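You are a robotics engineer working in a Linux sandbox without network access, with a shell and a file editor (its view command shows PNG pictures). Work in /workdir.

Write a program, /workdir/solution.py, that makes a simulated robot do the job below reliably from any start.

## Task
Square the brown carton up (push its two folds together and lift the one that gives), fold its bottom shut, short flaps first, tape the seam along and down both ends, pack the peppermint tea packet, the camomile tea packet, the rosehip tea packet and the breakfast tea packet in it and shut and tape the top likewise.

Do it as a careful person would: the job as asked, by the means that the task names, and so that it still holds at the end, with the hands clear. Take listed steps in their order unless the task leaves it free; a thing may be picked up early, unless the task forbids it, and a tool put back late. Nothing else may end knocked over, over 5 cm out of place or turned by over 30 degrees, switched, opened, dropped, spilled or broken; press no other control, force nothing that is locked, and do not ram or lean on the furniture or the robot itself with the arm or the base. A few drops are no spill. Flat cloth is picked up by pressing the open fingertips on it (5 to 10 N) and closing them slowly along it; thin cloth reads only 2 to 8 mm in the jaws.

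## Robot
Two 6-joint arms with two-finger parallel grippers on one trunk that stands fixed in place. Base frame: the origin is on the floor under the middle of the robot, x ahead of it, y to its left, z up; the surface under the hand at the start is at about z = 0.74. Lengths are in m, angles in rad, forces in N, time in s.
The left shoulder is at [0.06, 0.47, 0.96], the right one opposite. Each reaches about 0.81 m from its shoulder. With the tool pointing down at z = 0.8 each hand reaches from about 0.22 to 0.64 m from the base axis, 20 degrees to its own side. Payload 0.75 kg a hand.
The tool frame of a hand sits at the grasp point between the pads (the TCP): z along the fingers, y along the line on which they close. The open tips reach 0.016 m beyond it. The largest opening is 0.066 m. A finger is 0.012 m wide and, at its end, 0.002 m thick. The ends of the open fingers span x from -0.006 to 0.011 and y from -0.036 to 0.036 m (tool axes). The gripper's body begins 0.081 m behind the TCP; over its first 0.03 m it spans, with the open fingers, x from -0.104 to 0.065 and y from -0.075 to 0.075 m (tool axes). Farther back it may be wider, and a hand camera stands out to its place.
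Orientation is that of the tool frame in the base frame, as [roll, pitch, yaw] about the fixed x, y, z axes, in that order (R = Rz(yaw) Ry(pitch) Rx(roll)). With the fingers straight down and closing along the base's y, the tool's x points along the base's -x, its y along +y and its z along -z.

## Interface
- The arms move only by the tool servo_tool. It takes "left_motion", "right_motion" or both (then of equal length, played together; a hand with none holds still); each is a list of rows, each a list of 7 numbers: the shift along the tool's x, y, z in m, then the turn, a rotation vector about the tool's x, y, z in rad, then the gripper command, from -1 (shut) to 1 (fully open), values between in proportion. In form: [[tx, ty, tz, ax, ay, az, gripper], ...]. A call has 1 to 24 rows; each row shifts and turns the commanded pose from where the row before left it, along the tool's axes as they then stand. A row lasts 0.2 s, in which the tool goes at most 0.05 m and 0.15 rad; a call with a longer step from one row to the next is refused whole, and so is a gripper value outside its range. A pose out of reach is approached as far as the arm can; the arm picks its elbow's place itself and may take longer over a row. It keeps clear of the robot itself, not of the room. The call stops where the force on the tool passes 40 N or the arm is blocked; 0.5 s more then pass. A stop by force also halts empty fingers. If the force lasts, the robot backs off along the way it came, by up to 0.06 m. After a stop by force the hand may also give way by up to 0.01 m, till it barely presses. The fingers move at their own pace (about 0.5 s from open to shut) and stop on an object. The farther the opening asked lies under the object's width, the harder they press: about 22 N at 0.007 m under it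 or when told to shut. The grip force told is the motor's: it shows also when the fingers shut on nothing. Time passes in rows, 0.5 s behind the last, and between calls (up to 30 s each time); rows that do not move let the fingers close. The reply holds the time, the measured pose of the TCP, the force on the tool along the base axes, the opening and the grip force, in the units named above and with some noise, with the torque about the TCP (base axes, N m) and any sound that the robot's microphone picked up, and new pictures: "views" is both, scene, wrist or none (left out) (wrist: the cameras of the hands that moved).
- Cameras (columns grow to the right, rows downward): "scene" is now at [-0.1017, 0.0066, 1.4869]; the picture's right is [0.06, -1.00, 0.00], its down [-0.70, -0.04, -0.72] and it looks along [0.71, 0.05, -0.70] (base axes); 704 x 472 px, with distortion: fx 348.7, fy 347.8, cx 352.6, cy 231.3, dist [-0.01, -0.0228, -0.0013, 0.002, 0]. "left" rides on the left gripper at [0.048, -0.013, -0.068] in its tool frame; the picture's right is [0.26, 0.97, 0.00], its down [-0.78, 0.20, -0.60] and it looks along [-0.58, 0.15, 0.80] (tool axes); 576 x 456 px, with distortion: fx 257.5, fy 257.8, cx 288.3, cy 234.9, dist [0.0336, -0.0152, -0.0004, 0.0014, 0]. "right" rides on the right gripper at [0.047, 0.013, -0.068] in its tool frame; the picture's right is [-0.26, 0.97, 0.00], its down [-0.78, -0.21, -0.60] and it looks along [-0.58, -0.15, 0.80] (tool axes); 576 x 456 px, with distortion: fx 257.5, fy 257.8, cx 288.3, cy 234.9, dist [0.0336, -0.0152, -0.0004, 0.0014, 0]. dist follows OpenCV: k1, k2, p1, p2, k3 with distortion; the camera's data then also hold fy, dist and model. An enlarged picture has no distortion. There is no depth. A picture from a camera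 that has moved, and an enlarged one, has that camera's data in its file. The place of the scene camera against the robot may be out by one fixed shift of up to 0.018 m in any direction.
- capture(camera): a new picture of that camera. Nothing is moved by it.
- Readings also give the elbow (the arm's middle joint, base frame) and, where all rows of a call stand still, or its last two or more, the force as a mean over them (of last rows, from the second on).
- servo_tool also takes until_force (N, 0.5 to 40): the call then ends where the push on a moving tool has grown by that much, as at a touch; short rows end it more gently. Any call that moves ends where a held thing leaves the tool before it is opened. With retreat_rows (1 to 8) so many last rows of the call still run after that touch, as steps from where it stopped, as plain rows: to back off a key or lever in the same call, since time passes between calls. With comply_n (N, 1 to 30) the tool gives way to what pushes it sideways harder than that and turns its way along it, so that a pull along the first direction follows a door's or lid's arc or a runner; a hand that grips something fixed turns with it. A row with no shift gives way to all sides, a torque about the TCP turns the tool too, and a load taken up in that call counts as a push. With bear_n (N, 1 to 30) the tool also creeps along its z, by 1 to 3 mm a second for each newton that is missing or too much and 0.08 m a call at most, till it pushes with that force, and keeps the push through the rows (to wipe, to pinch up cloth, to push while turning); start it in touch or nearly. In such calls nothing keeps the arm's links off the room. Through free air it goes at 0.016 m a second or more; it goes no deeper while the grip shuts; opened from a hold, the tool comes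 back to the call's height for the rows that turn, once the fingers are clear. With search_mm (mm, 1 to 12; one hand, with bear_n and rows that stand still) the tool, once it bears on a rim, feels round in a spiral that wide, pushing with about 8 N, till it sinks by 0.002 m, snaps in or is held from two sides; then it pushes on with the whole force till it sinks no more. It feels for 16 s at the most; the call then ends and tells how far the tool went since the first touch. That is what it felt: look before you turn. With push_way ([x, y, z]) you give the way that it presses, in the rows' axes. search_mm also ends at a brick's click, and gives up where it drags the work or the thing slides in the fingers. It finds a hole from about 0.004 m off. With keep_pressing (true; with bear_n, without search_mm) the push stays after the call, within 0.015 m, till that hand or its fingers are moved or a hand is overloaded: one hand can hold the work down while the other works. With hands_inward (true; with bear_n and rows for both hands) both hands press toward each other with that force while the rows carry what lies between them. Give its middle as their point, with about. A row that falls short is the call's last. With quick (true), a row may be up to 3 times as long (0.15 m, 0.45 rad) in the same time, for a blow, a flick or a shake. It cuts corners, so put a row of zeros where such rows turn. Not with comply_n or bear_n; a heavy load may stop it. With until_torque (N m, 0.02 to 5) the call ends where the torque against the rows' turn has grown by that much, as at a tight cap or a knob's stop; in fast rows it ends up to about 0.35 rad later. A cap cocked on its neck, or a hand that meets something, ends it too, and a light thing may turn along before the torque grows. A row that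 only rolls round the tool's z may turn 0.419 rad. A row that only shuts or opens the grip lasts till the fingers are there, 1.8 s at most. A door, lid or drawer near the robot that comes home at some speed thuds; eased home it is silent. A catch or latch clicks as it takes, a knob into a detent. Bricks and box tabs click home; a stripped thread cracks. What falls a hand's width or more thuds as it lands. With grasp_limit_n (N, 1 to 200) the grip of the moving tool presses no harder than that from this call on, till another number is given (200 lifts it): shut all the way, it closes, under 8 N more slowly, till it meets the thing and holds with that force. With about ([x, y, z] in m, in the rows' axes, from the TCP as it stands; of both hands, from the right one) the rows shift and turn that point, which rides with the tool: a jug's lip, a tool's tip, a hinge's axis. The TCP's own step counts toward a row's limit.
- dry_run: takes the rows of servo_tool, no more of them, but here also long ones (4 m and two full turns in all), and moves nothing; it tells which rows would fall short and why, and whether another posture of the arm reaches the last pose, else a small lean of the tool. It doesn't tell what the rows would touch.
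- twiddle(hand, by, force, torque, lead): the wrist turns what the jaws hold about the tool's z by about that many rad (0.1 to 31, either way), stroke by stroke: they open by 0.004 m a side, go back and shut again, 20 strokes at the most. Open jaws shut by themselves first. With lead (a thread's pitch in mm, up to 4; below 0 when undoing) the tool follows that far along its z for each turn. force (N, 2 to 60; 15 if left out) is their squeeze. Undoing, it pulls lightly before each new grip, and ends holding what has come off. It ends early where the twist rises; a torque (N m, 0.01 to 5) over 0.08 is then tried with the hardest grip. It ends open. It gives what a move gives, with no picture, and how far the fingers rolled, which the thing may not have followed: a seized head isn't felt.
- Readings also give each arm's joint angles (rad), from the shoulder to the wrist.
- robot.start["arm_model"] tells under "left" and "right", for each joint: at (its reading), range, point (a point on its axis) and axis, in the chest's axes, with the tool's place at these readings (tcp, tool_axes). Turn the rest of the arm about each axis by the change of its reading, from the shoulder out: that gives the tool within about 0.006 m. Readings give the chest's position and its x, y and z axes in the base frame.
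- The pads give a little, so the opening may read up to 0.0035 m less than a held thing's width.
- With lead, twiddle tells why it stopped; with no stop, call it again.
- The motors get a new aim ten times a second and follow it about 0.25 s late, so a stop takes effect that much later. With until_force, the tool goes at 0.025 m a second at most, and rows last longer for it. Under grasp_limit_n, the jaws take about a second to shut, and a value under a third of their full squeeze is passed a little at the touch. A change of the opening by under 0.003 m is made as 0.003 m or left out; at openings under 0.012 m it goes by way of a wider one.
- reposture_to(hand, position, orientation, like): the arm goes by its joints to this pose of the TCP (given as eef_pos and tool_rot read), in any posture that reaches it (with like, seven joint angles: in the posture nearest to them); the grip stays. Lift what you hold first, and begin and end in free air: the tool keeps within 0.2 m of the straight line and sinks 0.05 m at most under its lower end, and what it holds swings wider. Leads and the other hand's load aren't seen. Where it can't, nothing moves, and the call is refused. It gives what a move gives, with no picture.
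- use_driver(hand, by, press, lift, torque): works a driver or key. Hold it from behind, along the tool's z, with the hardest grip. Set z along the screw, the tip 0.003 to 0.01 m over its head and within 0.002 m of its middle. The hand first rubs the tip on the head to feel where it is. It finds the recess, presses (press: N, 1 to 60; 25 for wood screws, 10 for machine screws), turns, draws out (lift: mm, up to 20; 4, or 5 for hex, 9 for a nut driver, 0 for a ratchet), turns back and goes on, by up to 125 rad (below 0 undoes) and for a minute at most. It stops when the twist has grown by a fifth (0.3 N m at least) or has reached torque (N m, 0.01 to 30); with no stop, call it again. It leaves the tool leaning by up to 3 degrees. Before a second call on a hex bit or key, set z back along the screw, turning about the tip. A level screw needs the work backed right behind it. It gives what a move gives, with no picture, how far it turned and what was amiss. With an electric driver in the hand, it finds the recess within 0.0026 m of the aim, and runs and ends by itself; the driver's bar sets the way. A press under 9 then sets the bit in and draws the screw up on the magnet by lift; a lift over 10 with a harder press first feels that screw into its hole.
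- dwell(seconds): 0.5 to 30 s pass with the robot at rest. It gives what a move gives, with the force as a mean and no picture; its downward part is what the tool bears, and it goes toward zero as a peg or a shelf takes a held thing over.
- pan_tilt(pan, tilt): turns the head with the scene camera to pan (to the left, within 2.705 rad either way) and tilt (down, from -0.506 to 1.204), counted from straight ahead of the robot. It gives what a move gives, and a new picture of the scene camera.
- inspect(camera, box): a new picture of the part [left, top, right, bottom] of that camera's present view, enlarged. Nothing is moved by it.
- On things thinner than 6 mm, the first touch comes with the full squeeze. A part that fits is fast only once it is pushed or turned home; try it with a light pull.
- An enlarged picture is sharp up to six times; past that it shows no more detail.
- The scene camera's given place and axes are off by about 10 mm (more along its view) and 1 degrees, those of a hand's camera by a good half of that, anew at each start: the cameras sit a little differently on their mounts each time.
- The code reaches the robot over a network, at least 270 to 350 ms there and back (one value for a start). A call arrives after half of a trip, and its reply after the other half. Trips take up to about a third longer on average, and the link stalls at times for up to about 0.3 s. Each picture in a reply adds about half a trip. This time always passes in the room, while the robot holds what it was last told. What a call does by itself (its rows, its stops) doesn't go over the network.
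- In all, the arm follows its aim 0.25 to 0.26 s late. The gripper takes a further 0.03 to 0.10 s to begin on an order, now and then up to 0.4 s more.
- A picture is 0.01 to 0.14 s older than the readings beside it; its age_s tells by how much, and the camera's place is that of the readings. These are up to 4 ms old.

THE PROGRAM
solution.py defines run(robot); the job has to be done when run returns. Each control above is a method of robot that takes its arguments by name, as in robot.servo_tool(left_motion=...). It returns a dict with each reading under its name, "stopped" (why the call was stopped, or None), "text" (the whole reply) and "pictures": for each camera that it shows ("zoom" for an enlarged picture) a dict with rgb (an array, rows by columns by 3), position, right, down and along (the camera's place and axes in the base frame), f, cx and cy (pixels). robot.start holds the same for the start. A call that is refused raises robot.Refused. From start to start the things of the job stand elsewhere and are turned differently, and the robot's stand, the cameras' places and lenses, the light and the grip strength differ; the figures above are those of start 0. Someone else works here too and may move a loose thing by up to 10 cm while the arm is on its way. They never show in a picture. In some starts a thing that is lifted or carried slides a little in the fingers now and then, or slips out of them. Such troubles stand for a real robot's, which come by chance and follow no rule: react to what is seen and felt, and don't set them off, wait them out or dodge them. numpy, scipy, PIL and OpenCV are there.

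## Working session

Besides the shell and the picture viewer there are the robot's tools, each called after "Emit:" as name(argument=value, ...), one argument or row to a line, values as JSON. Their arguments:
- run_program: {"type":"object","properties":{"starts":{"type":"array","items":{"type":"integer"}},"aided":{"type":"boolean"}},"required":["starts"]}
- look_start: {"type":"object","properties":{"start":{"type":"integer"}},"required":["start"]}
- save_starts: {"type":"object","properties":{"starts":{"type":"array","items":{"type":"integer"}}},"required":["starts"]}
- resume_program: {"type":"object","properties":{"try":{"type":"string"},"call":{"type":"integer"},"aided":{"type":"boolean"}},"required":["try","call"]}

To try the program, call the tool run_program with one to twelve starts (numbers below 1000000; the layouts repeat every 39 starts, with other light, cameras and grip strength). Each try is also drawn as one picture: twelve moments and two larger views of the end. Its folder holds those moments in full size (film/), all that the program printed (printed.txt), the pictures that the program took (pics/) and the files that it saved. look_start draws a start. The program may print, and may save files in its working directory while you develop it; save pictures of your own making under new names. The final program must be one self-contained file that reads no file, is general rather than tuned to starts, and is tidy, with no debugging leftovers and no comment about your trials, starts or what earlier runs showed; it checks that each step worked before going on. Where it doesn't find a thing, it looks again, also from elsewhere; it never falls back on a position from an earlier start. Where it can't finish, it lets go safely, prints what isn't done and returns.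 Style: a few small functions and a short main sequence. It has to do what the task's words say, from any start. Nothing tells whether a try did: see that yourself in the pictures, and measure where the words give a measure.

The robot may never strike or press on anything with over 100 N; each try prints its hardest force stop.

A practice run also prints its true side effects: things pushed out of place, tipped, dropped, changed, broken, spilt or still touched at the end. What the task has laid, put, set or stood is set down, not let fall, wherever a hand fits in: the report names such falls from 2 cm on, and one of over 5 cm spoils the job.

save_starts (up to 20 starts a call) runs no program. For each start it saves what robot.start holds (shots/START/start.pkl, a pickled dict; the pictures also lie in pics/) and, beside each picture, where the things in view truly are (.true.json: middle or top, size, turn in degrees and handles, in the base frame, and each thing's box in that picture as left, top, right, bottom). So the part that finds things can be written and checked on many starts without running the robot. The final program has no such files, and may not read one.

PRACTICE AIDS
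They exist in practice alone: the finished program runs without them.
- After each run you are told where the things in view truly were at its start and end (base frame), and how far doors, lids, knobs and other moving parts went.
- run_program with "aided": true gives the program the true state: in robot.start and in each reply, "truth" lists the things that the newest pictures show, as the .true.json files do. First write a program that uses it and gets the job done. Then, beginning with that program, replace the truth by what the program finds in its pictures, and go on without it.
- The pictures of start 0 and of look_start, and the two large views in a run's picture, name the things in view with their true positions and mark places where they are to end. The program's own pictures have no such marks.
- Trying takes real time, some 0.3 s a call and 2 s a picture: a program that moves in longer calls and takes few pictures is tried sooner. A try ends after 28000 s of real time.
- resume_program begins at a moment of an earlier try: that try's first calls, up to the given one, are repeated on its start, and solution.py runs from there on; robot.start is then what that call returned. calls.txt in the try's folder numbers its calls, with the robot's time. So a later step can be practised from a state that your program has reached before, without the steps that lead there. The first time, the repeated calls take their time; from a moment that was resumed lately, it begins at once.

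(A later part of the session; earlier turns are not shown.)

```bash
cd /workdir && cat src/a_base.py src/b_rig.py
```

```text
"""Squares up a flat carton, shuts and tapes its bottom, packs four tea packets, shuts and tapes its top."""
import re
from collections import namedtuple
from contextlib import suppress
from itertools import chain, groupby, product

import cv2
import numpy as np
from scipy.optimize import least_squares, minimize
from scipy.spatial.transform import Rotation

X, Y, Z = np.eye(3)
TABLE = 0.74


class Trouble(Exception):
    """A step did not work."""


class Refusal(Trouble):
    """The robot refused a call."""


def require(condition, complaint):
    if not condition:
        raise Trouble(complaint)


# ---------------------------------------------------------------- poses (4 x 4 matrices)

def unit(v):
    return np.asarray(v, float) / np.linalg.norm(v)


def pose(place=(0, 0, 0), axes=np.eye(3)):
    T = np.eye(4)
    T[:3, :3], T[:3, 3] = axes, place
    return T


def shift(x=0.0, y=0.0, z=0.0):
    return pose((x, y, z))


def turn(axis, degrees):
    return pose(axes=Rotation.from_rotvec(unit(axis) * np.radians(degrees)).as_matrix())


def turned_about(point, axis, degrees):
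    return pose(point) @ turn(axis, degrees) @ inv(pose(point))


def from_six(v):
    return pose(v[:3], Rotation.from_rotvec(v[3:6]).as_matrix())


def to_six(T):
    return np.r_[T[:3, 3], Rotation.from_matrix(T[:3, :3]).as_rotvec()]


def inv(T):
    return pose(-T[:3, :3].T @ T[:3, 3], T[:3, :3].T)


def apply(T, points):
    return np.asarray(points) @ T[:3, :3].T + T[:3, 3]


def between(A, B, part):
    return A @ from_six(to_six(inv(A) @ B) * part)


def steps_needed(A, B, step, angle):
    change = to_six(inv(A) @ B)
    return max(1, int(np.ceil(max(np.linalg.norm(change[:3]) / step, np.linalg.norm(change[3:]) / angle))))


def pointing(place, along, closing):
    """Hand pose with the fingers along one direction, closing as nearly as they can along another."""
    z = unit(along)
    y = unit(closing - z * (z @ closing))
    return pose(place, np.c_[np.cross(y, z), y, z])


def lean(toward, degrees):
    """The downward direction, tilted toward a level one."""
    return unit(toward) * np.sin(np.radians(degrees)) - Z * np.cos(np.radians(degrees))


def heading(degrees):
    return turn(Z, degrees)[:3, 0]


def yaw_of(T):
    return np.degrees(np.arctan2(T[1, 0], T[0, 0]))


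# ---------------------------------------------------------------- arms

LINKS = np.array([[0, 0, 0], [0.0596, 0, 0.3], [0, 0, 0.2], [0, 0, 0.1], [0, 0, 0.1048], [0, 0, 0.095]])
MASSES = np.array([0, 0.8, 0.5, 0.4, 0.55, 0.2])
LOWEST = np.array([-3.054, -1.815, 0.035, -3.054, -1.833, -3.054])
HIGHEST = np.array([3.054, 1.222, 3.107, 3.054, 2.199, 3.054])
STIFFNESS = np.array([85, 280, 250, 48, 72, 10.0])        # N m per rad
SAG = np.radians([0, 0.148, 0.15, 1.2, 0.45, 0])          # rad per N m of the arm's own weight
FRICTION = np.radians([0.25, 0.5, 0.43, 0.15, 0.1, 0.38])  # rad by which a joint trails its command
TIPS = shift(z=0.016)
SHUT, OPEN, EMPTY = -1.0, 1.0, (0.0, np.zeros(3))
REST = np.array([-0.3, -0.4, 1.9, 0.0, 1.6, 0.0])

# A goal of an arm's working frame, the gripper command to give on arrival, and the force to put on the world there.
Goal = namedtuple("Goal", "pose grip push", defaults=(None, np.zeros(3)))


def as_goals(goals):
    return [goal if isinstance(goal, Goal) else Goal(goal) for goal in goals]


def opening(width):
    """The gripper command for a width."""
    return min(OPEN, width / 0.033 - 1)


def spin(axis, angle):
    c, s = np.cos(angle), np.sin(angle)
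    return np.array([[c, 0, s], [0, 1, 0], [-s, 0, c]] if axis == 1 else [[c, -s, 0], [s, c, 0], [0, 0, 1]])


class Arm:
    """Kinematics of one arm, the errors of its joint readings, and what it was last told."""

    def __init__(self, name, side):
        self.name, self.side = name, side
        self.shoulder = shift(0.06, 0.47 * side, 0.96)
        self.base = self.shoulder       # where the shoulder truly is
        self.offsets = np.zeros(6)      # true joint angles less the readings
        self.mount = None               # the camera in the tool frame
        self.frame = TIPS               # the working frame in the tool frame
        self.load = EMPTY               # weight held, and its middle in the working frame
        self.haven = None               # the posture from which to set that down if a step fails
        self.joints = self.aim = None
        self.grip, self.push, self.drift = OPEN, np.zeros(3), np.zeros(6)

    def links(self, q):
        place, axes, points, hinges = self.base[:3, 3], self.base[:3, :3], [], []
        for axis, angle, link in zip((2, 1, 1, 2, 1, 2), q, LINKS):
            sign = 1 if axis == 1 else -self.side
            points.append(place)
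            hinges.append(sign * axes[:, axis])
            axes = axes @ spin(axis, sign * angle)
            place = place + axes @ link
        return pose(place, axes), np.array(points), np.array(hinges)

    def tool(self, q):
        return self.links(q)[0]

    def nominal(self, q):
        """The tool's pose as the robot reckons it."""
        return self.shoulder @ inv(self.base) @ self.tool(q)

    def postures(self, T):
        """The joint angles, within their limits, that put the working frame at T."""
        T = inv(self.base) @ T @ inv(self.frame)
        wrist = T[:3, 3] - T[:3, 2] * LINKS[4:, 2].sum()
        upper, crank, fore = np.linalg.norm(LINKS[1]), np.arctan2(*LINKS[1, ::2]), LINKS[2:4, 2].sum()
        cosine = (wrist @ wrist - upper ** 2 - fore ** 2) / (2 * upper * fore)
        if abs(cosine) > 0.985:
            return []
        bend, swing = np.arccos(cosine), np.arctan2(wrist[1], wrist[0])
        lift = np.arctan2(np.hypot(*wrist[:2]), wrist[2]) - np.arctan2(fore * np.sin(bend), upper + fore * cosine)
        M = (spin(2, swing) @ spin(1, lift + bend)).T @ T[:3, :3]
        found = [np.array([-self.side * swing, lift - crank, bend + crank,
                           -self.side * np.arctan2(f * M[1, 2], f * M[0, 2]), f * np.arccos(np.clip(M[2, 2], -1, 1)),
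                           -self.side * np.arctan2(f * M[2, 1], -f * M[2, 0])]) for f in (1, -1)]
        return [q for q in found if self.leeway(q) > 0]

    def leeway(self, q):
        return np.minimum(q - self.offsets - LOWEST, HIGHEST + self.offsets - q).min() - 0.04

    def nearest(self, T, q):
        found = self.postures(T)
        require(found, f"the work is out of the {self.name} arm's reach")
        return min(found, key=lambda other: np.abs(other - q).max())

    def command(self):
        """The joint command under which the soft arm rests where it is meant to."""
        T, points, hinges = self.links(self.joints)
        work = T @ self.frame
        middles = (points + np.r_[points[1:], [T[:3, 3]]]) / 2
        own = [hinges[j] @ np.cross(MASSES[j:] @ (middles[j:] - points[j]), -9.81 * Z) for j in range(6)]
        moments = np.cross(work[:3, 3] - points, self.push) + np.cross(apply(work, self.load[1]) - points, self.load[0] * Z)
        return self.joints - self.offsets + (moments * hinges).sum(1) / STIFFNESS - SAG * own + FRICTION * self.drift

    def advance(self, q, push):
        """Take on the next joint angles and push, and return the pose to ask of the robot for them."""
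        self.drift = np.clip(self.drift + (q - self.joints) / 0.001, -1, 1)
        self.joints, self.push = q, push
        return self.nominal(self.command())

    @property
    def goal(self):
        return self.tool(self.joints) @ self.frame

    def ease(self, poses, q):
        """How far a way keeps the joints from limits, sudden turns and straightening; below 0 if it cannot be gone."""
        path = [q]
        try:
            for A, B in zip(poses, poses[1:] + poses[-1:]):
                for part in np.linspace(0, 1, steps_needed(A, B, 0.04, 0.13), endpoint=False):
                    path.append(self.nearest(between(A, B, part), path[-1]))
        except Trouble:
            return -1.0
        _, _, elbow, _, wrist, _ = np.abs(path).min(0)
        return min(self.leeway(path) - 0.01, elbow - 0.41, wrist - 0.12, 0.6 - np.abs(np.diff(path, axis=0)).max())

    def onward(self, choices):
        """Of several lists of goals, the first that the arm follows with ease from where it is."""
        return max(map(as_goals, choices), key=lambda goals: min(0.2, self.ease([self.goal, *(goal.pose for goal in goals)], self.joints)))

    def choose(self, choices):
        """Of several lists of goals, the first that the arm follows with ease, and the posture to begin it in."""
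        best = 0.0, None
        for goals in map(as_goals, choices):
            for q in sorted(self.postures(goals[0].pose), key=lambda q: -q[4]):
                best = max(best, (self.ease([goal.pose for goal in goals], q), (goals, q)), key=lambda entry: entry[0])
                if best[0] > 0.2:
                    return best[1]
        return best[1]


class Rig:
    """The robot, moved in true coordinates."""

    def __init__(self, robot):
        self.robot, self.reply, self.rips = robot, robot.start, 0
        self.left, self.right = self.arms = Arm("left", 1), Arm("right", -1)
        self.adopt()

    def call(self, control, **arguments):
        try:
            reply = getattr(self.robot, control)(**arguments)
        except self.robot.Refused as refusal:
            raise Refusal(f"{control} was refused: {refusal}")
        self.rips += len(re.findall(r"\brip\b", reply["text"]))
        if "left_eef_pos" in reply:
            self.reply = reply
        if reply.get("stopped") or "out of reach" in reply["text"]:
            self.adopt()
            raise Trouble(f"a move was stopped: {reply['stopped'] or 'out of reach'}")
        return reply

    def readings(self, arm):
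        return np.delete(self.reply[arm.name + "_joint angles"], 2)

    def where(self, arm):
        return arm.tool(self.readings(arm) + arm.offsets) @ arm.frame

    def miss(self, arm):
        return (self.where(arm) - arm.goal)[:3, 3]

    def width(self, arm):
        return self.reply[arm.name + "_width"]

    def holds(self, arm):
        return arm.grip == SHUT and self.width(arm) > 0.001

    def adopt(self):
        """Go on from where the arms stand."""
        for arm in self.arms:
            arm.joints, arm.aim, arm.push = self.readings(arm) + arm.offsets, arm.nominal(self.readings(arm)), np.zeros(3)

    def drive(self, states, views="none"):
        """Take the arms through lists of joint angles and pushes, keeping step."""
        rows = {arm: [] for arm in states}
        for moment in zip(*states.values()):
            aims = {arm: arm.advance(*state) for arm, state in zip(states, moment)}
            count = max(steps_needed(arm.aim, aim, 0.049, 0.147) for arm, aim in aims.items())
            for arm, aim in aims.items():
                stops = [between(arm.aim, aim, i / count) for i in range(count + 1)]
                rows[arm] += [[*to_six(inv(A) @ B).tolist(), float(arm.grip)] for A, B in zip(stops, stops[1:])]
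                arm.aim = aim
        for k in range(0, max(map(len, rows.values())), 24):
            self.call("servo_tool", views="none" if rows[arm][k + 24:] else views,
                      **{arm.name + "_motion": rows[arm][k:k + 24] for arm in states})

    def reposture(self, arm, q):
        """Have the robot itself turn the joints to new angles, and tell whether it did."""
        before = arm.joints, arm.aim
        arm.aim = arm.advance(q, np.zeros(3))
        try:
            self.call("reposture_to", hand=arm.name, position=arm.aim[:3, 3].tolist(), like=np.insert(arm.command(), 2, 0).tolist(),
                      orientation=Rotation.from_matrix(arm.aim[:3, :3]).as_euler("xyz").tolist())
        except Refusal:
            arm.joints, arm.aim = before
            return False
        return True

    def sweep(self, postures, views="none"):
        """Turn all joints to new angles: by rows, except where a wrist is nearly straight."""
        count = max(max(steps_needed(arm.tool(arm.joints), arm.tool(q), 0.04, 0.12), int(np.abs(q - arm.joints).max() / 0.11))
                    for arm, q in postures.items())
        ways = [(*arch(arm.joints, q, count), q) for arm, q in postures.items()]
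        for straight, moments in groupby(zip(*ways), lambda moment: min(abs(q[4]) for q in moment) < 0.3):
            stretches = dict(zip(postures, zip(*moments)))
            if not (straight and all(self.reposture(arm, stretch[-1]) for arm, stretch in stretches.items())):
                self.drive({arm: [(q, np.zeros(3)) for q in stretch] for arm, stretch in stretches.items()}, views)

    def rest(self, *arms):
        busy = [arm for arm in arms or self.arms if not np.allclose(arm.joints, REST)]
        if busy:
            self.sweep(dict.fromkeys(busy, REST))

    def reset(self, *arms):
        """Rest the arms, and bring the pose that the robot counts its rows from into line with the one counted here."""
        self.rest(*arms)
        for arm in arms:
            self.reposture(arm, REST)

    def approach(self, plans):
        """Bring each hand to the beginning of the first of its lists of goals that suits the arm, and return their rest."""
        chosen = {arm: arm.choose(choices) for arm, choices in plans.items()}
        require(all(chosen.values()), "the work is out of an arm's reach")
        for arm, (goals, _) in chosen.items():
            arm.grip = arm.grip if goals[0].grip is None else goals[0].grip
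        self.sweep({arm: q for arm, (_, q) in chosen.items()})
        return {arm: goals[1:] for arm, (goals, _) in chosen.items()}

    def go(self, arm, *goals, **options):
        self.move({arm: goals}, **options)

    def move(self, paths, part=slice(None), speed=0.045, tolerance=0.016):
        """Lead the working frames in straight lines through a part of their goals, and see that they get there."""
        moments = list(zip(*(as_goals(goals[part]) for goals in paths.values())))
        states = {arm: [(arm.joints, arm.push)] for arm in paths}
        for goals in moments:
            extend(states, goals, speed)
            grips = {arm: goal.grip for arm, goal in zip(paths, goals) if goal.grip not in (None, arm.grip)}
            if grips or goals is moments[-1]:
                self.drive({arm: way[1:] for arm, way in states.items()})
                states = {arm: way[-1:] for arm, way in states.items()}
                for arm in paths:
                    require(np.linalg.norm(self.miss(arm)) < tolerance, f"the {arm.name} hand is not where it was sent")
                for arm, grip in grips.items():
                    arm.grip = grip
                if grips:
                    self.drive({arm: states[arm] * 3 for arm in grips})


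def arch(start, end, count):
    """Even steps between two postures, with the upper arm raised on the way the more, the farther the wrist turns."""
    steps = np.linspace(start, end, count + 1)
    steps[:, 1] -= 0.1 * min(np.abs(end - start)[3:].sum(), 3.5) * np.sin(np.linspace(0, np.pi, count + 1))
    return steps[1:]


def extend(states, goals, speed):
    """Add a straight way to each arm's states: at the given speed where a hand pushes, else faster and with a pause."""
    starts = [Goal(arm.tool(way[-1][0]) @ arm.frame, None, way[-1][1]) for arm, way in states.items()]
    pushing = any(np.any(goal.push) for goal in (*starts, *goals))

    def rows(speed):
        return max(max(steps_needed(start.pose, goal.pose, speed * 0.2, 0.1), int(np.linalg.norm(goal.push - start.push) / 3))
                   for start, goal in zip(starts, goals))

    count = rows(speed) if pushing else max(rows(0.13), min(rows(speed), 4))
    for (arm, way), start, goal in zip(states.items(), starts, goals):
        for part in np.minimum(1, np.arange(1, count + 2 - pushing) / count):
            q = arm.nearest(between(start.pose, goal.pose, part), way[-1][0])
            require(np.abs(q - way[-1][0]).max() < 0.7, f"the {arm.name} wrist would have to flip over")
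            way.append((q, start.push + (goal.push - start.push) * part))
```

```bash
cd /workdir && cat src/c_vision.py src/d_things.py
```

```text
# ---------------------------------------------------------------- cameras

HEAD = dict(pan=-0.12, tilt=0.85)
OVERLOOK = np.array([0.7, -0.2, 1.2, 0.0, 1.2, 0.0])
CELL = 0.00125
GRID = np.stack(np.broadcast_arrays(np.arange(0.15, 0.9, CELL), np.arange(-0.9, 0.6, CELL)[:, None], TABLE), -1)
COLOURS = {  # hue, its tolerance, least and greatest saturation
    "card": (31, 8, 0.22, 0.6), "tape": (29, 9, 0.58, 1), "red": (3, 11, 0.2, 1), "any": (0, 181, 0.27, 1),
    "yellow": (51, 11, 0.3, 1), "green": (130, 30, 0.11, 1), "blue": (217, 14, 0.2, 1)}

# A thing as found: the variant and figures of its shape, its middle, points in its colour, and bare points around it.
Sighting = namedtuple("Sighting", "variant figures middle marks margin")


def given_place(picture):
    return pose(picture["position"], Rotation.from_matrix(np.c_[picture["right"], picture["down"], picture["along"]]).as_matrix())


def hits(camera, rays, height=TABLE):
    """Where rays, given in a camera's axes, meet a level plane."""
    rays = rays @ camera[:3, :3].T
    return camera[:3, 3] + rays * (height - camera[2, 3]) / rays[..., 2:]


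def grown(mask, pixels):
    return cv2.dilate(mask.astype(np.uint8), np.ones((2 * pixels + 1, 2 * pixels + 1))) > 0


class View:
    """A picture with its camera's true place, its colours balanced on the table's grey."""

    def __init__(self, picture, place, grey):
        self.place, self.rgb = place, (picture["rgb"] / grey).astype(np.float32)
        self.lens = np.array([[picture["f"], 0, picture["cx"]], [0, picture.get("fy", picture["f"]), picture["cy"]], [0, 0, 1]])
        self.distortion = np.array(picture.get("dist", np.zeros(5)), float)
        self.hue, self.saturation, self.value = cv2.split(cv2.cvtColor(cv2.GaussianBlur(self.rgb, (0, 0), 0.7), cv2.COLOR_RGB2HSV))
        self.plain = (self.saturation < 0.2) & (self.value > 0.55)

    def pixels(self, points):
        x, y, z = np.moveaxis(apply(inv(self.place), points), -1, 0)
        x, y = x / np.maximum(z, 0.004), y / np.maximum(z, 0.004)
        (k1, k2, p1, p2, _), r2 = self.distortion, np.minimum(x * x + y * y, 2.5)
        swell = 1 + k1 * r2 + k2 * r2 * r2 + 2 * (p1 * y + p2 * x)
        return np.stack([x * swell + p2 * r2, y * swell + p1 * r2], -1) * self.lens.diagonal()[:2] + self.lens[:2, 2]

    def from_above(self, image):
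        return cv2.remap(image.astype(np.float32), self.pixels(GRID).astype(np.float32), None, cv2.INTER_LINEAR)

    def coloured(self, colour):
        hue, tolerance, least, most = COLOURS[colour]
        return ((np.abs((self.hue - hue + 180) % 360 - 180) < tolerance) & (self.value > 0.2)
                & (self.saturation > least) & (self.saturation <= most))

    def rays(self, pixels):
        rays = cv2.undistortPoints(np.array(pixels, float).reshape(-1, 1, 2), self.lens, self.distortion)[:, 0]
        return np.c_[rays, np.ones(len(rays))]

    def share(self, mask, points):
        """The share of the points that fall on a mask."""
        return cv2.remap(mask.astype(np.float32), self.pixels(points)[None].astype(np.float32), None, cv2.INTER_NEAREST).mean()

    def patch(self, colour, height, allowed, least):
        """The place and filled outline of the largest patch of a colour, of at least that area, at an allowed place."""
        mask = cv2.morphologyEx(self.coloured(colour).astype(np.uint8), cv2.MORPH_CLOSE, np.ones((3, 3)))
        outlines, _ = cv2.findContours(cv2.medianBlur(mask, 3), cv2.RETR_EXTERNAL, cv2.CHAIN_APPROX_NONE)
        for outline in sorted(outlines, key=cv2.contourArea, reverse=True)[:20]:
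            filled = cv2.drawContours(0 * mask, [outline], 0, 1, cv2.FILLED)
            place, hull = hits(self.place, self.rays(cv2.findNonZero(filled).mean(0))[0], height), cv2.convexHull(outline)
            depth = apply(inv(self.place), place)[2]
            if depth > 0 and allowed(place) and cv2.contourArea(hull) * (depth / self.lens[0, 0]) ** 2 > least:
                return place, cv2.fillConvexPoly(filled, hull, 1) > 0
        raise Trouble(f"nothing {colour} is in sight")

    def outline(self, solids):
        mask = np.zeros(self.plain.shape, np.uint8)
        for points in solids:
            cv2.fillConvexPoly(mask, cv2.convexHull((self.pixels(points) * 16).astype(np.int32)), 1, shift=4)
        return mask

    def fit(self, mask, shape, guesses, steps, variants=(None,)):
        """The variant and the figures with which a shape covers most of the mask and least of the bare background."""
        votes = cv2.GaussianBlur(np.where(mask, mask, -0.05 - 0.95 * self.plain).astype(np.float32), (0, 0), 1.5)

        def cost(figures, variant):
            outline = self.outline(shape(variant, *figures))
            return -cv2.mean(votes, outline)[0] * cv2.countNonZero(outline)

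        def improved(figures, variant, size):
            simplex = figures + size * np.vstack([np.zeros(len(steps)), np.diag(steps)])
            return minimize(cost, figures, (variant,), "Nelder-Mead", options=dict(initial_simplex=simplex, maxfev=25 * len(steps))).x, variant

        for size in (1, -0.5, 0.2):
            starts = sorted(product(guesses, variants), key=lambda start: cost(*start))[:3]
            figures, variant = min((improved(*start, size) for start in starts), key=lambda result: cost(*result))
            guesses = [figures]
        return variant, figures

    def sight(self, mask, shape, *search):
        """Fit a shape, and see that it agrees with the picture and lies within it."""
        variant, figures = self.fit(mask, shape, *search)
        solids, mask = shape(variant, *figures), mask > 0
        inside, middle = self.outline(solids) > 0, np.vstack(solids).min(0) / 2 + np.vstack(solids).max(0) / 2
        marks, margin = inside & ~grown(~mask | self.plain, 1), grown(inside, 20) & ~grown(inside | self.coloured("any"), 3)
        require(marks.any() and margin.any() and inside.sum() == inside[1:-1, 1:-1].sum() and mask[inside].mean() > 0.45
                and (self.plain & ~mask)[inside].mean() < 0.13 and mask[grown(inside, 8) & ~grown(inside, 3)].mean() < 0.33,
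                "a thing does not show in its shape")
        return Sighting(variant, figures, middle, *(self.points(region, middle) for region in (marks, margin)))

    def points(self, region, place):
        """Points that show in a region of the picture, as far away as a place."""
        pixels = np.argwhere(region)[::1 + region.sum() // 2000, ::-1]
        return apply(self.place, self.rays(pixels) * apply(inv(self.place), place)[2])


class Eyes:
    """The three cameras."""

    def __init__(self, rig):
        self.rig, self.scene, self.table = rig, rig.reply["pictures"]["scene"], None
        self.greys = {name: np.full(3, 128.0) for name in ("scene", "left", "right")}
        self.mounts = [inv(arm.nominal(rig.readings(arm))) @ given_place(rig.reply["pictures"][arm.name]) for arm in rig.arms]
        self.assume(np.zeros(42))

    def assume(self, errors):
        """Take on errors: of the scene camera's place and, for each arm, of its joints, camera and shoulder."""
        self.correction = from_six(errors[:6])
        for arm, mount, (offsets, camera, shoulder) in zip(self.rig.arms, self.mounts, errors[6:].reshape(2, 3, 6)):
            arm.joints, arm.offsets = arm.joints - arm.offsets + offsets, offsets.copy()
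            arm.mount, arm.base = mount @ from_six(camera), arm.shoulder @ from_six(shoulder)

    def of_scene(self, picture):
        return View(picture, given_place(picture) @ self.correction, self.greys["scene"])

    def of_hand(self, arm, picture, readings):
        return View(picture, arm.tool(readings + arm.offsets) @ arm.mount, self.greys[arm.name])

    def turn_head(self, pan=0.0):
        self.scene = self.rig.call("pan_tilt", pan=HEAD["pan"] + pan, tilt=HEAD["tilt"])["pictures"]["scene"]
        return self.of_scene(self.scene)

    def zoom(self, place, half):
        """An enlarged picture of the scene, reaching that far to either side of a place."""
        whole, size = self.of_scene(self.scene), np.array(self.scene["rgb"].shape[1::-1])
        reach = size * min(0.5, half * self.scene["f"] / apply(inv(whole.place), place)[2] / size[0])
        middle = np.clip(whole.pixels(place), reach, size - reach)
        box = [int(edge) for edge in (*(middle - reach), *(middle + reach))]
        return self.of_scene(self.rig.call("inspect", camera="scene", box=box)["pictures"]["zoom"])

    def hand(self, arm):
        picture = self.rig.call("capture", camera=arm.name)["pictures"][arm.name]
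        return self.of_hand(arm, picture, self.rig.readings(arm))

    def wide_views(self):
        """Views of the whole table: by the head from three directions, then by each resting hand."""
        yield self.turn_head()
        views = [self.turn_head(pan) for pan in (0.45, -0.45, 0)]
        yield from views[:2]
        for arm in self.rig.arms:
            if np.allclose(arm.joints, REST):
                self.rig.sweep({arm: OVERLOOK})
                view = self.hand(arm)
                self.rig.rest(arm)
                yield view


# ---------------------------------------------------------------- calibration on the table's speckles

LOOKOUTS = np.array([[-0.1, 0.4, 2.3, 1.6, 1.6, -1.7], [0.8, 0.5, 1.0, -0.4, 1.6, -2.2], [-0.1, -0.1, 2.3, 0.2, 0.6, -1.0],
                     [1.1, -0.1, 2.4, -0.8, 0.6, -0.9], [0.8, 0.1, 2.1, 0.6, 0.5, 0.8], [0.1, 0.7, 1.4, 1.3, 1.7, 1.9],
                     [0.1, -0.5, 2.1, 0.4, 1.1, 2.3], [0.9, 0.3, 2.0, -0.8, 1.2, 1.5]])


def speckles(view):
    """The table's fine pattern as seen from above, and where it shows."""
    rays, rgb = apply(inv(view.place), GRID), view.from_above(view.rgb)
    light, smooth = np.log(rgb.mean(2) + 0.04), cv2.blur(rgb, (5, 5))
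    pattern = cv2.GaussianBlur(light, (0, 0), 1) - cv2.GaussianBlur(light, (0, 0), 4)
    unfit = ((np.abs(pattern) > 0.09) | (light < -0.65) | (smooth.min(2) < 0.7 * smooth.max(2))
             | (rays[..., 2] < 0.55 * np.linalg.norm(rays, axis=2)) | (rays[..., 2] > 0.002 * view.lens[0, 0]))
    shown = 1 - grown(unfit, 5).astype(np.float32)
    pattern *= shown
    return pattern / np.sqrt(np.abs(cv2.blur(pattern ** 2, (41, 41))) / (cv2.blur(shown, (41, 41)) + 1e-3) + 1e-7), shown


def table_grey(views):
    central = (np.abs(GRID - (0.47, -0.15, TABLE)) < (0.12, 0.45, 1)).all(2)
    colours = np.vstack([view.from_above(view.rgb)[central][::7] for view in views])
    colours = colours[colours.min(1) > np.maximum(0.7 * colours.max(1), 0.35)]
    require(len(colours), "a camera does not show the table")
    return np.median(colours, axis=0)


def match_speckles(view, chart, reach, size=28):
    """Pairs of table places: where this view shows a patch of speckles, and where the chart does."""
    (pattern, shown), pairs = speckles(view), []
    for i, j in product(range(reach, len(chart) - size - reach, 18), range(reach, len(chart.T) - size - reach, 18)):
        if shown[i:i + size, j:j + size].mean() < 0.8:
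            continue
        likeness = cv2.matchTemplate(chart[i - reach:i + size + reach, j - reach:j + size + reach], pattern[i:i + size, j:j + size], cv2.TM_CCORR)
        _, peak, _, (x, y) = cv2.minMaxLoc(likeness)
        if peak > 0.3 * size ** 2 and 0 < min(x, y) and max(x, y) < 2 * reach:
            fine = [(a - c) / (2 * (a + c - 2 * b)) for a, b, c in (likeness[y, x - 1:x + 2], likeness[y - 1:y + 2, x])]
            here = GRID[i:i + size, j:j + size].mean((0, 1))
            pairs.append([here, here + CELL * np.array([x + fine[0] - reach, y + fine[1] - reach, 0])])
    if len(pairs) < 8:
        return []
    _, agree = cv2.estimateAffinePartial2D(*(np.array(pairs)[:, k, :2] * 1000 for k in (0, 1)), ransacReprojThreshold=5)
    return np.array(pairs)[agree.ravel() > 0]


def adjust(eyes, sightings, errors):
    """Find the errors of the cameras' and shoulders' places and of the joint readings under which all pictures agree."""
    spread = np.r_[np.repeat([0.012, 0.02], 3), np.tile(np.r_[0.03, 0.01, 0.01, np.repeat([0.06, 0.005, 0.01, 0.005, 0.008], 3)], 2)]

    def misses(errors):
        eyes.assume(errors)
        scene = given_place(eyes.scene) @ eyes.correction
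        return [(hits(arm.tool(readings + arm.offsets) @ arm.mount, hand_rays) - hits(scene, scene_rays))[:, :2]
                for arm, readings, hand_rays, scene_rays in sightings]

    def residuals(errors):
        return np.r_[np.arcsinh(np.concatenate(misses(errors)).ravel() / 0.002) * 0.6, errors / spread]

    errors = least_squares(residuals, errors, x_scale=spread, max_nfev=25).x
    return errors, [np.median(np.linalg.norm(miss, axis=1)) for miss in misses(errors)]


def calibrate(rig, eyes):
    """Let the hands' cameras find, from many postures, the speckles that the scene camera sees; these outline the table."""
    rig.reset(*rig.arms)
    eyes.greys["scene"] *= table_grey([eyes.turn_head()])
    zooms = [eyes.zoom(np.array([x, y, TABLE]), 0.27) for x in (0.35, 0.62) for y in (0.28, -0.1, -0.5)]
    shots, errors = [], np.zeros(42)
    for joints in LOOKOUTS:
        rig.sweep({arm: joints + arm.offsets for arm in rig.arms}, views="wrist")
        shots += [(arm, rig.reply["pictures"][arm.name], rig.readings(arm)) for arm in rig.arms]
    for arm in rig.arms:
        eyes.greys[arm.name] *= table_grey([eyes.of_hand(*shot) for shot in shots if shot[0] is arm])
    for reach in (72, 16, 5):
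        patterns, shown = zip(*map(speckles, zooms))
        chart, sightings = sum(patterns) / np.maximum(sum(shown), 1), []
        for arm, picture, readings in shots:
            view = eyes.of_hand(arm, picture, readings)
            pairs = match_speckles(view, chart, reach)
            if len(pairs) >= 8:
                pairs = pairs[::1 + len(pairs) // 60]
                sightings.append((arm, readings, apply(inv(view.place), pairs[:, 0]), apply(inv(zooms[0].place), pairs[:, 1])))
        require(len(sightings) >= 4, "the cameras do not make out the table")
        errors, misses = adjust(eyes, sightings, errors)
        for view in zooms:
            view.place = given_place(eyes.scene) @ eyes.correction
    require(np.sum(np.less(misses, 0.003)) >= 10, "the cameras and the arms do not agree")
    matched = np.vstack([hits(zooms[0].place, rays)[:, :2] for *_, rays in sightings]).astype(np.float32)
    eyes.table = cv2.convexHull(matched[(np.linalg.norm(matched - matched[:, None], axis=2) < 0.04).sum(1) > 4])
    rig.rest()


# ---------------------------------------------------------------- the things and their shapes

LENGTH, WIDTH, FLAP = 0.1115, 0.076, 0.076    # half the carton's length and width; the depth of a flap
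ON_FLAPS, UPRIGHT = 0.908, 0.836              # height of the upper hinges, standing on open flaps or on the bottom
OPENINGS = 2, 14, 26, 38, 50, 62, 72, 82
FLAP_STATES = (0, 0, 0, 0), (40, 0, 40, 0), (88, 20, 88, 0), (88, 45, 88, 0), (88, 45, 88, 45), (90, 90, 90, 90)
PACKETS = {"peppermint tea": "green", "camomile tea": "yellow", "rosehip tea": "red", "breakfast tea": "blue"}
PACKET = np.array([0.042, 0.024, 0.019])      # half sizes
GUN_LEVEL, PINCH = TABLE + 0.029, np.array([-0.045, -0.0165, -0.01])
ROLL, ROLLER, HANDLE = shift(0.0375, 0.0075), shift(0.1415, -0.0505), shift(-0.0885, -0.0165)
LEAD = ROLLER @ turn(Z, -30) @ shift(-0.02)     # the tape between the roll and the roller


def standing(x, y, yaw, z=TABLE):
    return shift(x, y, z) @ turn(Z, yaw)


def block(T, half):
    return apply(T, np.array(list(product((-1, 1), repeat=3))) * half)


def carton_shape(B, depth, shear=0, flaps=(0, 0, 0, 0)):
    """The walls and the upper flaps. B lies level with the upper hinges, its x along the seam."""
    across = WIDTH * heading(90 - shear)
    rim = np.array([a * LENGTH * X + b * across for a, b in ((1, -1), (1, 1), (-1, 1), (-1, -1))]) * [1.01, 1.015, 1]
    solids = [np.r_[rim, rim - depth * Z]]
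    for k, angle in enumerate(flaps):
        ends = rim[[k, k - 3]] + 0.004 * (k % 2) * Z
        solids.append(np.r_[ends, ends - FLAP * lean(heading(90 * k), angle)])
    return [apply(B, points) for points in solids]


def lying(flat, angle):
    """The frame B, bottom flaps foremost, of a carton that lies on its front wall and is opened by an angle."""
    return flat @ shift(0, -0.044, 0.002) @ turn(X, 90) @ pose(WIDTH * heading(angle))


def gun_shape(G):
    roll = [0.055 * heading(angle) + z * Z for angle in range(0, 360, 15) for z in (-0.026, 0.026)]
    return [apply(G @ ROLL, roll), block(G @ HANDLE, (0.065, 0.011, 0.017))]


def gap(points, T, half):
    """The distance from a block to the nearest of the points."""
    return np.linalg.norm(np.maximum(np.abs(apply(inv(T), points)) - half, 0), axis=1).min()


def shows_tape(view, B, places):
    """Whether the carton is redder at each of these places than to either side of it."""
    redness = cv2.blur(view.rgb[..., 0] - view.rgb[..., 1], (7, 7))
    pixels = view.pixels(apply(B, np.array(places)[:, None] + np.outer((-0.01, 0.01, -0.046, 0.046), Y)))
    samples = cv2.remap(redness, pixels.astype(np.float32), None, cv2.INTER_LINEAR)
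    return np.all(samples[:, :2].sum(1) > 1.18 * samples[:, 2:].sum(1))


class Bench(Eyes):
    """Finds the things on the table, and keeps the places where they are worked on."""

    def __init__(self, rig):
        super().__init__(rig)
        self.seen, self.doubted, self.obstacles, self.lifted, self.packed = {}, np.zeros(3), [], set(), []
        self.flat_place = self.station = self.packing_place = self.gun_home = self.gun_place = self.depth = None

    def on_table(self, place):
        """How far a place lies within the table's edges."""
        return 0.025 + cv2.pointPolygonTest(self.table, (float(place[0]), float(place[1])), True)

    def seek(self, name, sight, half):
        """Find a thing in a close view of its last place or, failing that, of where a wide view shows it."""
        def attempt(view):
            try:
                return sight(view)
            except Trouble:
                return None

        for view in chain([None], self.wide_views()):
            rough = attempt(view) if view else self.seen.get(name)
            found = rough and (attempt(self.zoom(rough.middle, half)) or (view and rough))
            if found:
                self.seen[name] = found
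                return found.variant, found.figures
        raise Trouble(f"the {name} is nowhere to be seen")

    def expect(self, name, T):
        self.seen[name] = self.seen[name]._replace(middle=T[:3, 3])

    def confirm(self, name):
        """See that a thing has not been moved since it was found. A doubt that a fresh look has dispelled is not raised again."""
        _, _, middle, marks, margin = self.seen[name]
        view = self.zoom(middle, 0.04 + np.ptp(marks, axis=0).max())
        colour, bared = view.coloured("any") & (view.value > 0.35), view.share(view.plain, marks)
        moved = bared > 0.06 and (view.share(colour, margin) > 0.06 or bared > 2 * view.share(colour, marks))
        if moved and np.linalg.norm(middle - self.doubted) > 0.003:
            self.doubted = middle
            raise Trouble(f"the {name} has been moved")

    def lying_carton(self, skew=24, openings=OPENINGS):
        """The pose of the carton's front wall on the table, and the angle by which the carton is opened."""
        def sight(view):
            def front_wall(angle, x, y, yaw):
                middle = WIDTH * heading(angle)
                return standing(*hits(view.place, apply(inv(view.place), (x, y, TABLE)), TABLE + middle[1])[:2], yaw) @ shift(-middle[0])

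            def shape(angle, *figures):
                return carton_shape(lying(front_wall(angle, *figures), angle), ON_FLAPS - TABLE, 90 - angle)

            place, _ = view.patch("card", TABLE, lambda place: self.on_table(place) > -0.02, 0.02)
            guesses = [(*place[:2], yaw - 90) for yaw in range(-skew, skew + 1, 8)]
            found = view.sight(view.coloured("card"), shape, guesses, (0.012, 0.012, 5), openings)
            flat = front_wall(found.variant, *found.figures)
            dark = view.value < 0.8 * cv2.medianBlur(np.clip(view.value * 128, 0, 255).astype(np.uint8), 21) / 128
            slots = [view.share(dark, apply(flat, list(product(u + np.arange(-6, 7) * 0.001, np.linspace(-0.1, 0.1, 40), [0.009]))))
                     for u in (2 * WIDTH - LENGTH, LENGTH)]
            return found._replace(figures=flat @ standing(2 * WIDTH, 0, 180, 0) if found.variant == 2 and slots[1] > slots[0] else flat)

        return self.seek("carton", sight, 0.33)[::-1]

    def carton(self, height):
        """The frame B of the standing carton, and the angles of its upper flaps as far as its outline tells."""
        def shape(flaps, x, y, yaw, shear):
            return carton_shape(standing(x, y, yaw, height), height - TABLE, shear * (height == ON_FLAPS and not flaps[1]), flaps)

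        def sight(view):
            place, _ = view.patch("card", height - 0.04, lambda place: self.on_table(place) > -0.02, 0.02)
            guesses = [(*place[:2], yaw, 0) for yaw in range(-105, 75, 15)]
            return view.sight(view.coloured("card") | view.coloured("tape"), shape, guesses, (0.015, 0.015, 8, 4), FLAP_STATES)

        flaps, (x, y, yaw, _) = self.seek("carton", sight, 0.32)
        return standing(x, y, yaw, height), flaps

    def shows_inside(self, name, B):
        """Whether the left hand, held over the open carton, sees a packet's colour in it."""
        view = self.hand(self.rig.left)
        floor = view.outline([block(shift(z=TABLE + 0.04 - UPRIGHT) @ B, (LENGTH, WIDTH, 0))]) > 0
        return view.coloured(PACKETS[name])[floor].mean() > 0.025

    def packet(self, name):
        def shape(_, x, y, yaw):
            return [block(standing(x, y, yaw, TABLE + PACKET[2] + 0.004), PACKET - 0.004 * Z)]

        def sight(view):
            place, mask = view.patch(PACKETS[name], TABLE + 0.03, lambda place: place[1] > -0.24 and self.on_table(place) > -0.07, 0.0006)
            glare = view.plain & grown(view.value > 1.22, 1)
            return view.sight(np.maximum(mask, 0.3 * glare), shape, [(*place[:2], yaw) for yaw in range(0, 180, 15)], (0.008, 0.008, 10))

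        self.seek(name, sight, 0.12)
        return self.last_packet(name)

    def last_packet(self, name):
        return standing(*self.seen[name].figures, TABLE + PACKET[2])

    def gun(self):
        def shape(_, x, y, yaw):
            return gun_shape(standing(x, y, yaw, GUN_LEVEL))

        def sight(view):
            place, _ = view.patch("red", TABLE + 0.05, lambda place: place[1] < -0.24 and self.on_table(place) > -0.1, 0.001)
            guesses = [(*(standing(*place[:2], yaw) @ inv(part))[:2, 3], yaw) for yaw in range(-180, 180, 12) for part in (ROLL, HANDLE)]
            return view.sight(view.coloured("red") | view.coloured("tape"), shape, guesses, (0.008, 0.008, 6))

        return standing(*self.seek("tape gun", sight, 0.24)[1], GUN_LEVEL)

    def held_gun(self, expected):
        """The pose of the gun, held with its nose down, after it has settled between the fingers."""
        def slipped(along, across, droop):
            return expected @ shift(along, 0, across) @ turned_about(ROLL[:3, 3], Y, droop)

        def shape(_, *figures):
            return gun_shape(slipped(*figures)) + [block(slipped(*figures) @ LEAD, (0.03, 0.008, 0.024))]

        view = self.zoom(expected[:3, 3], 0.27)
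        return slipped(*view.sight(view.coloured("red") | view.coloured("tape"), shape, [(0, 0, 0)], (0.006, 0.006, 4)).figures)
```

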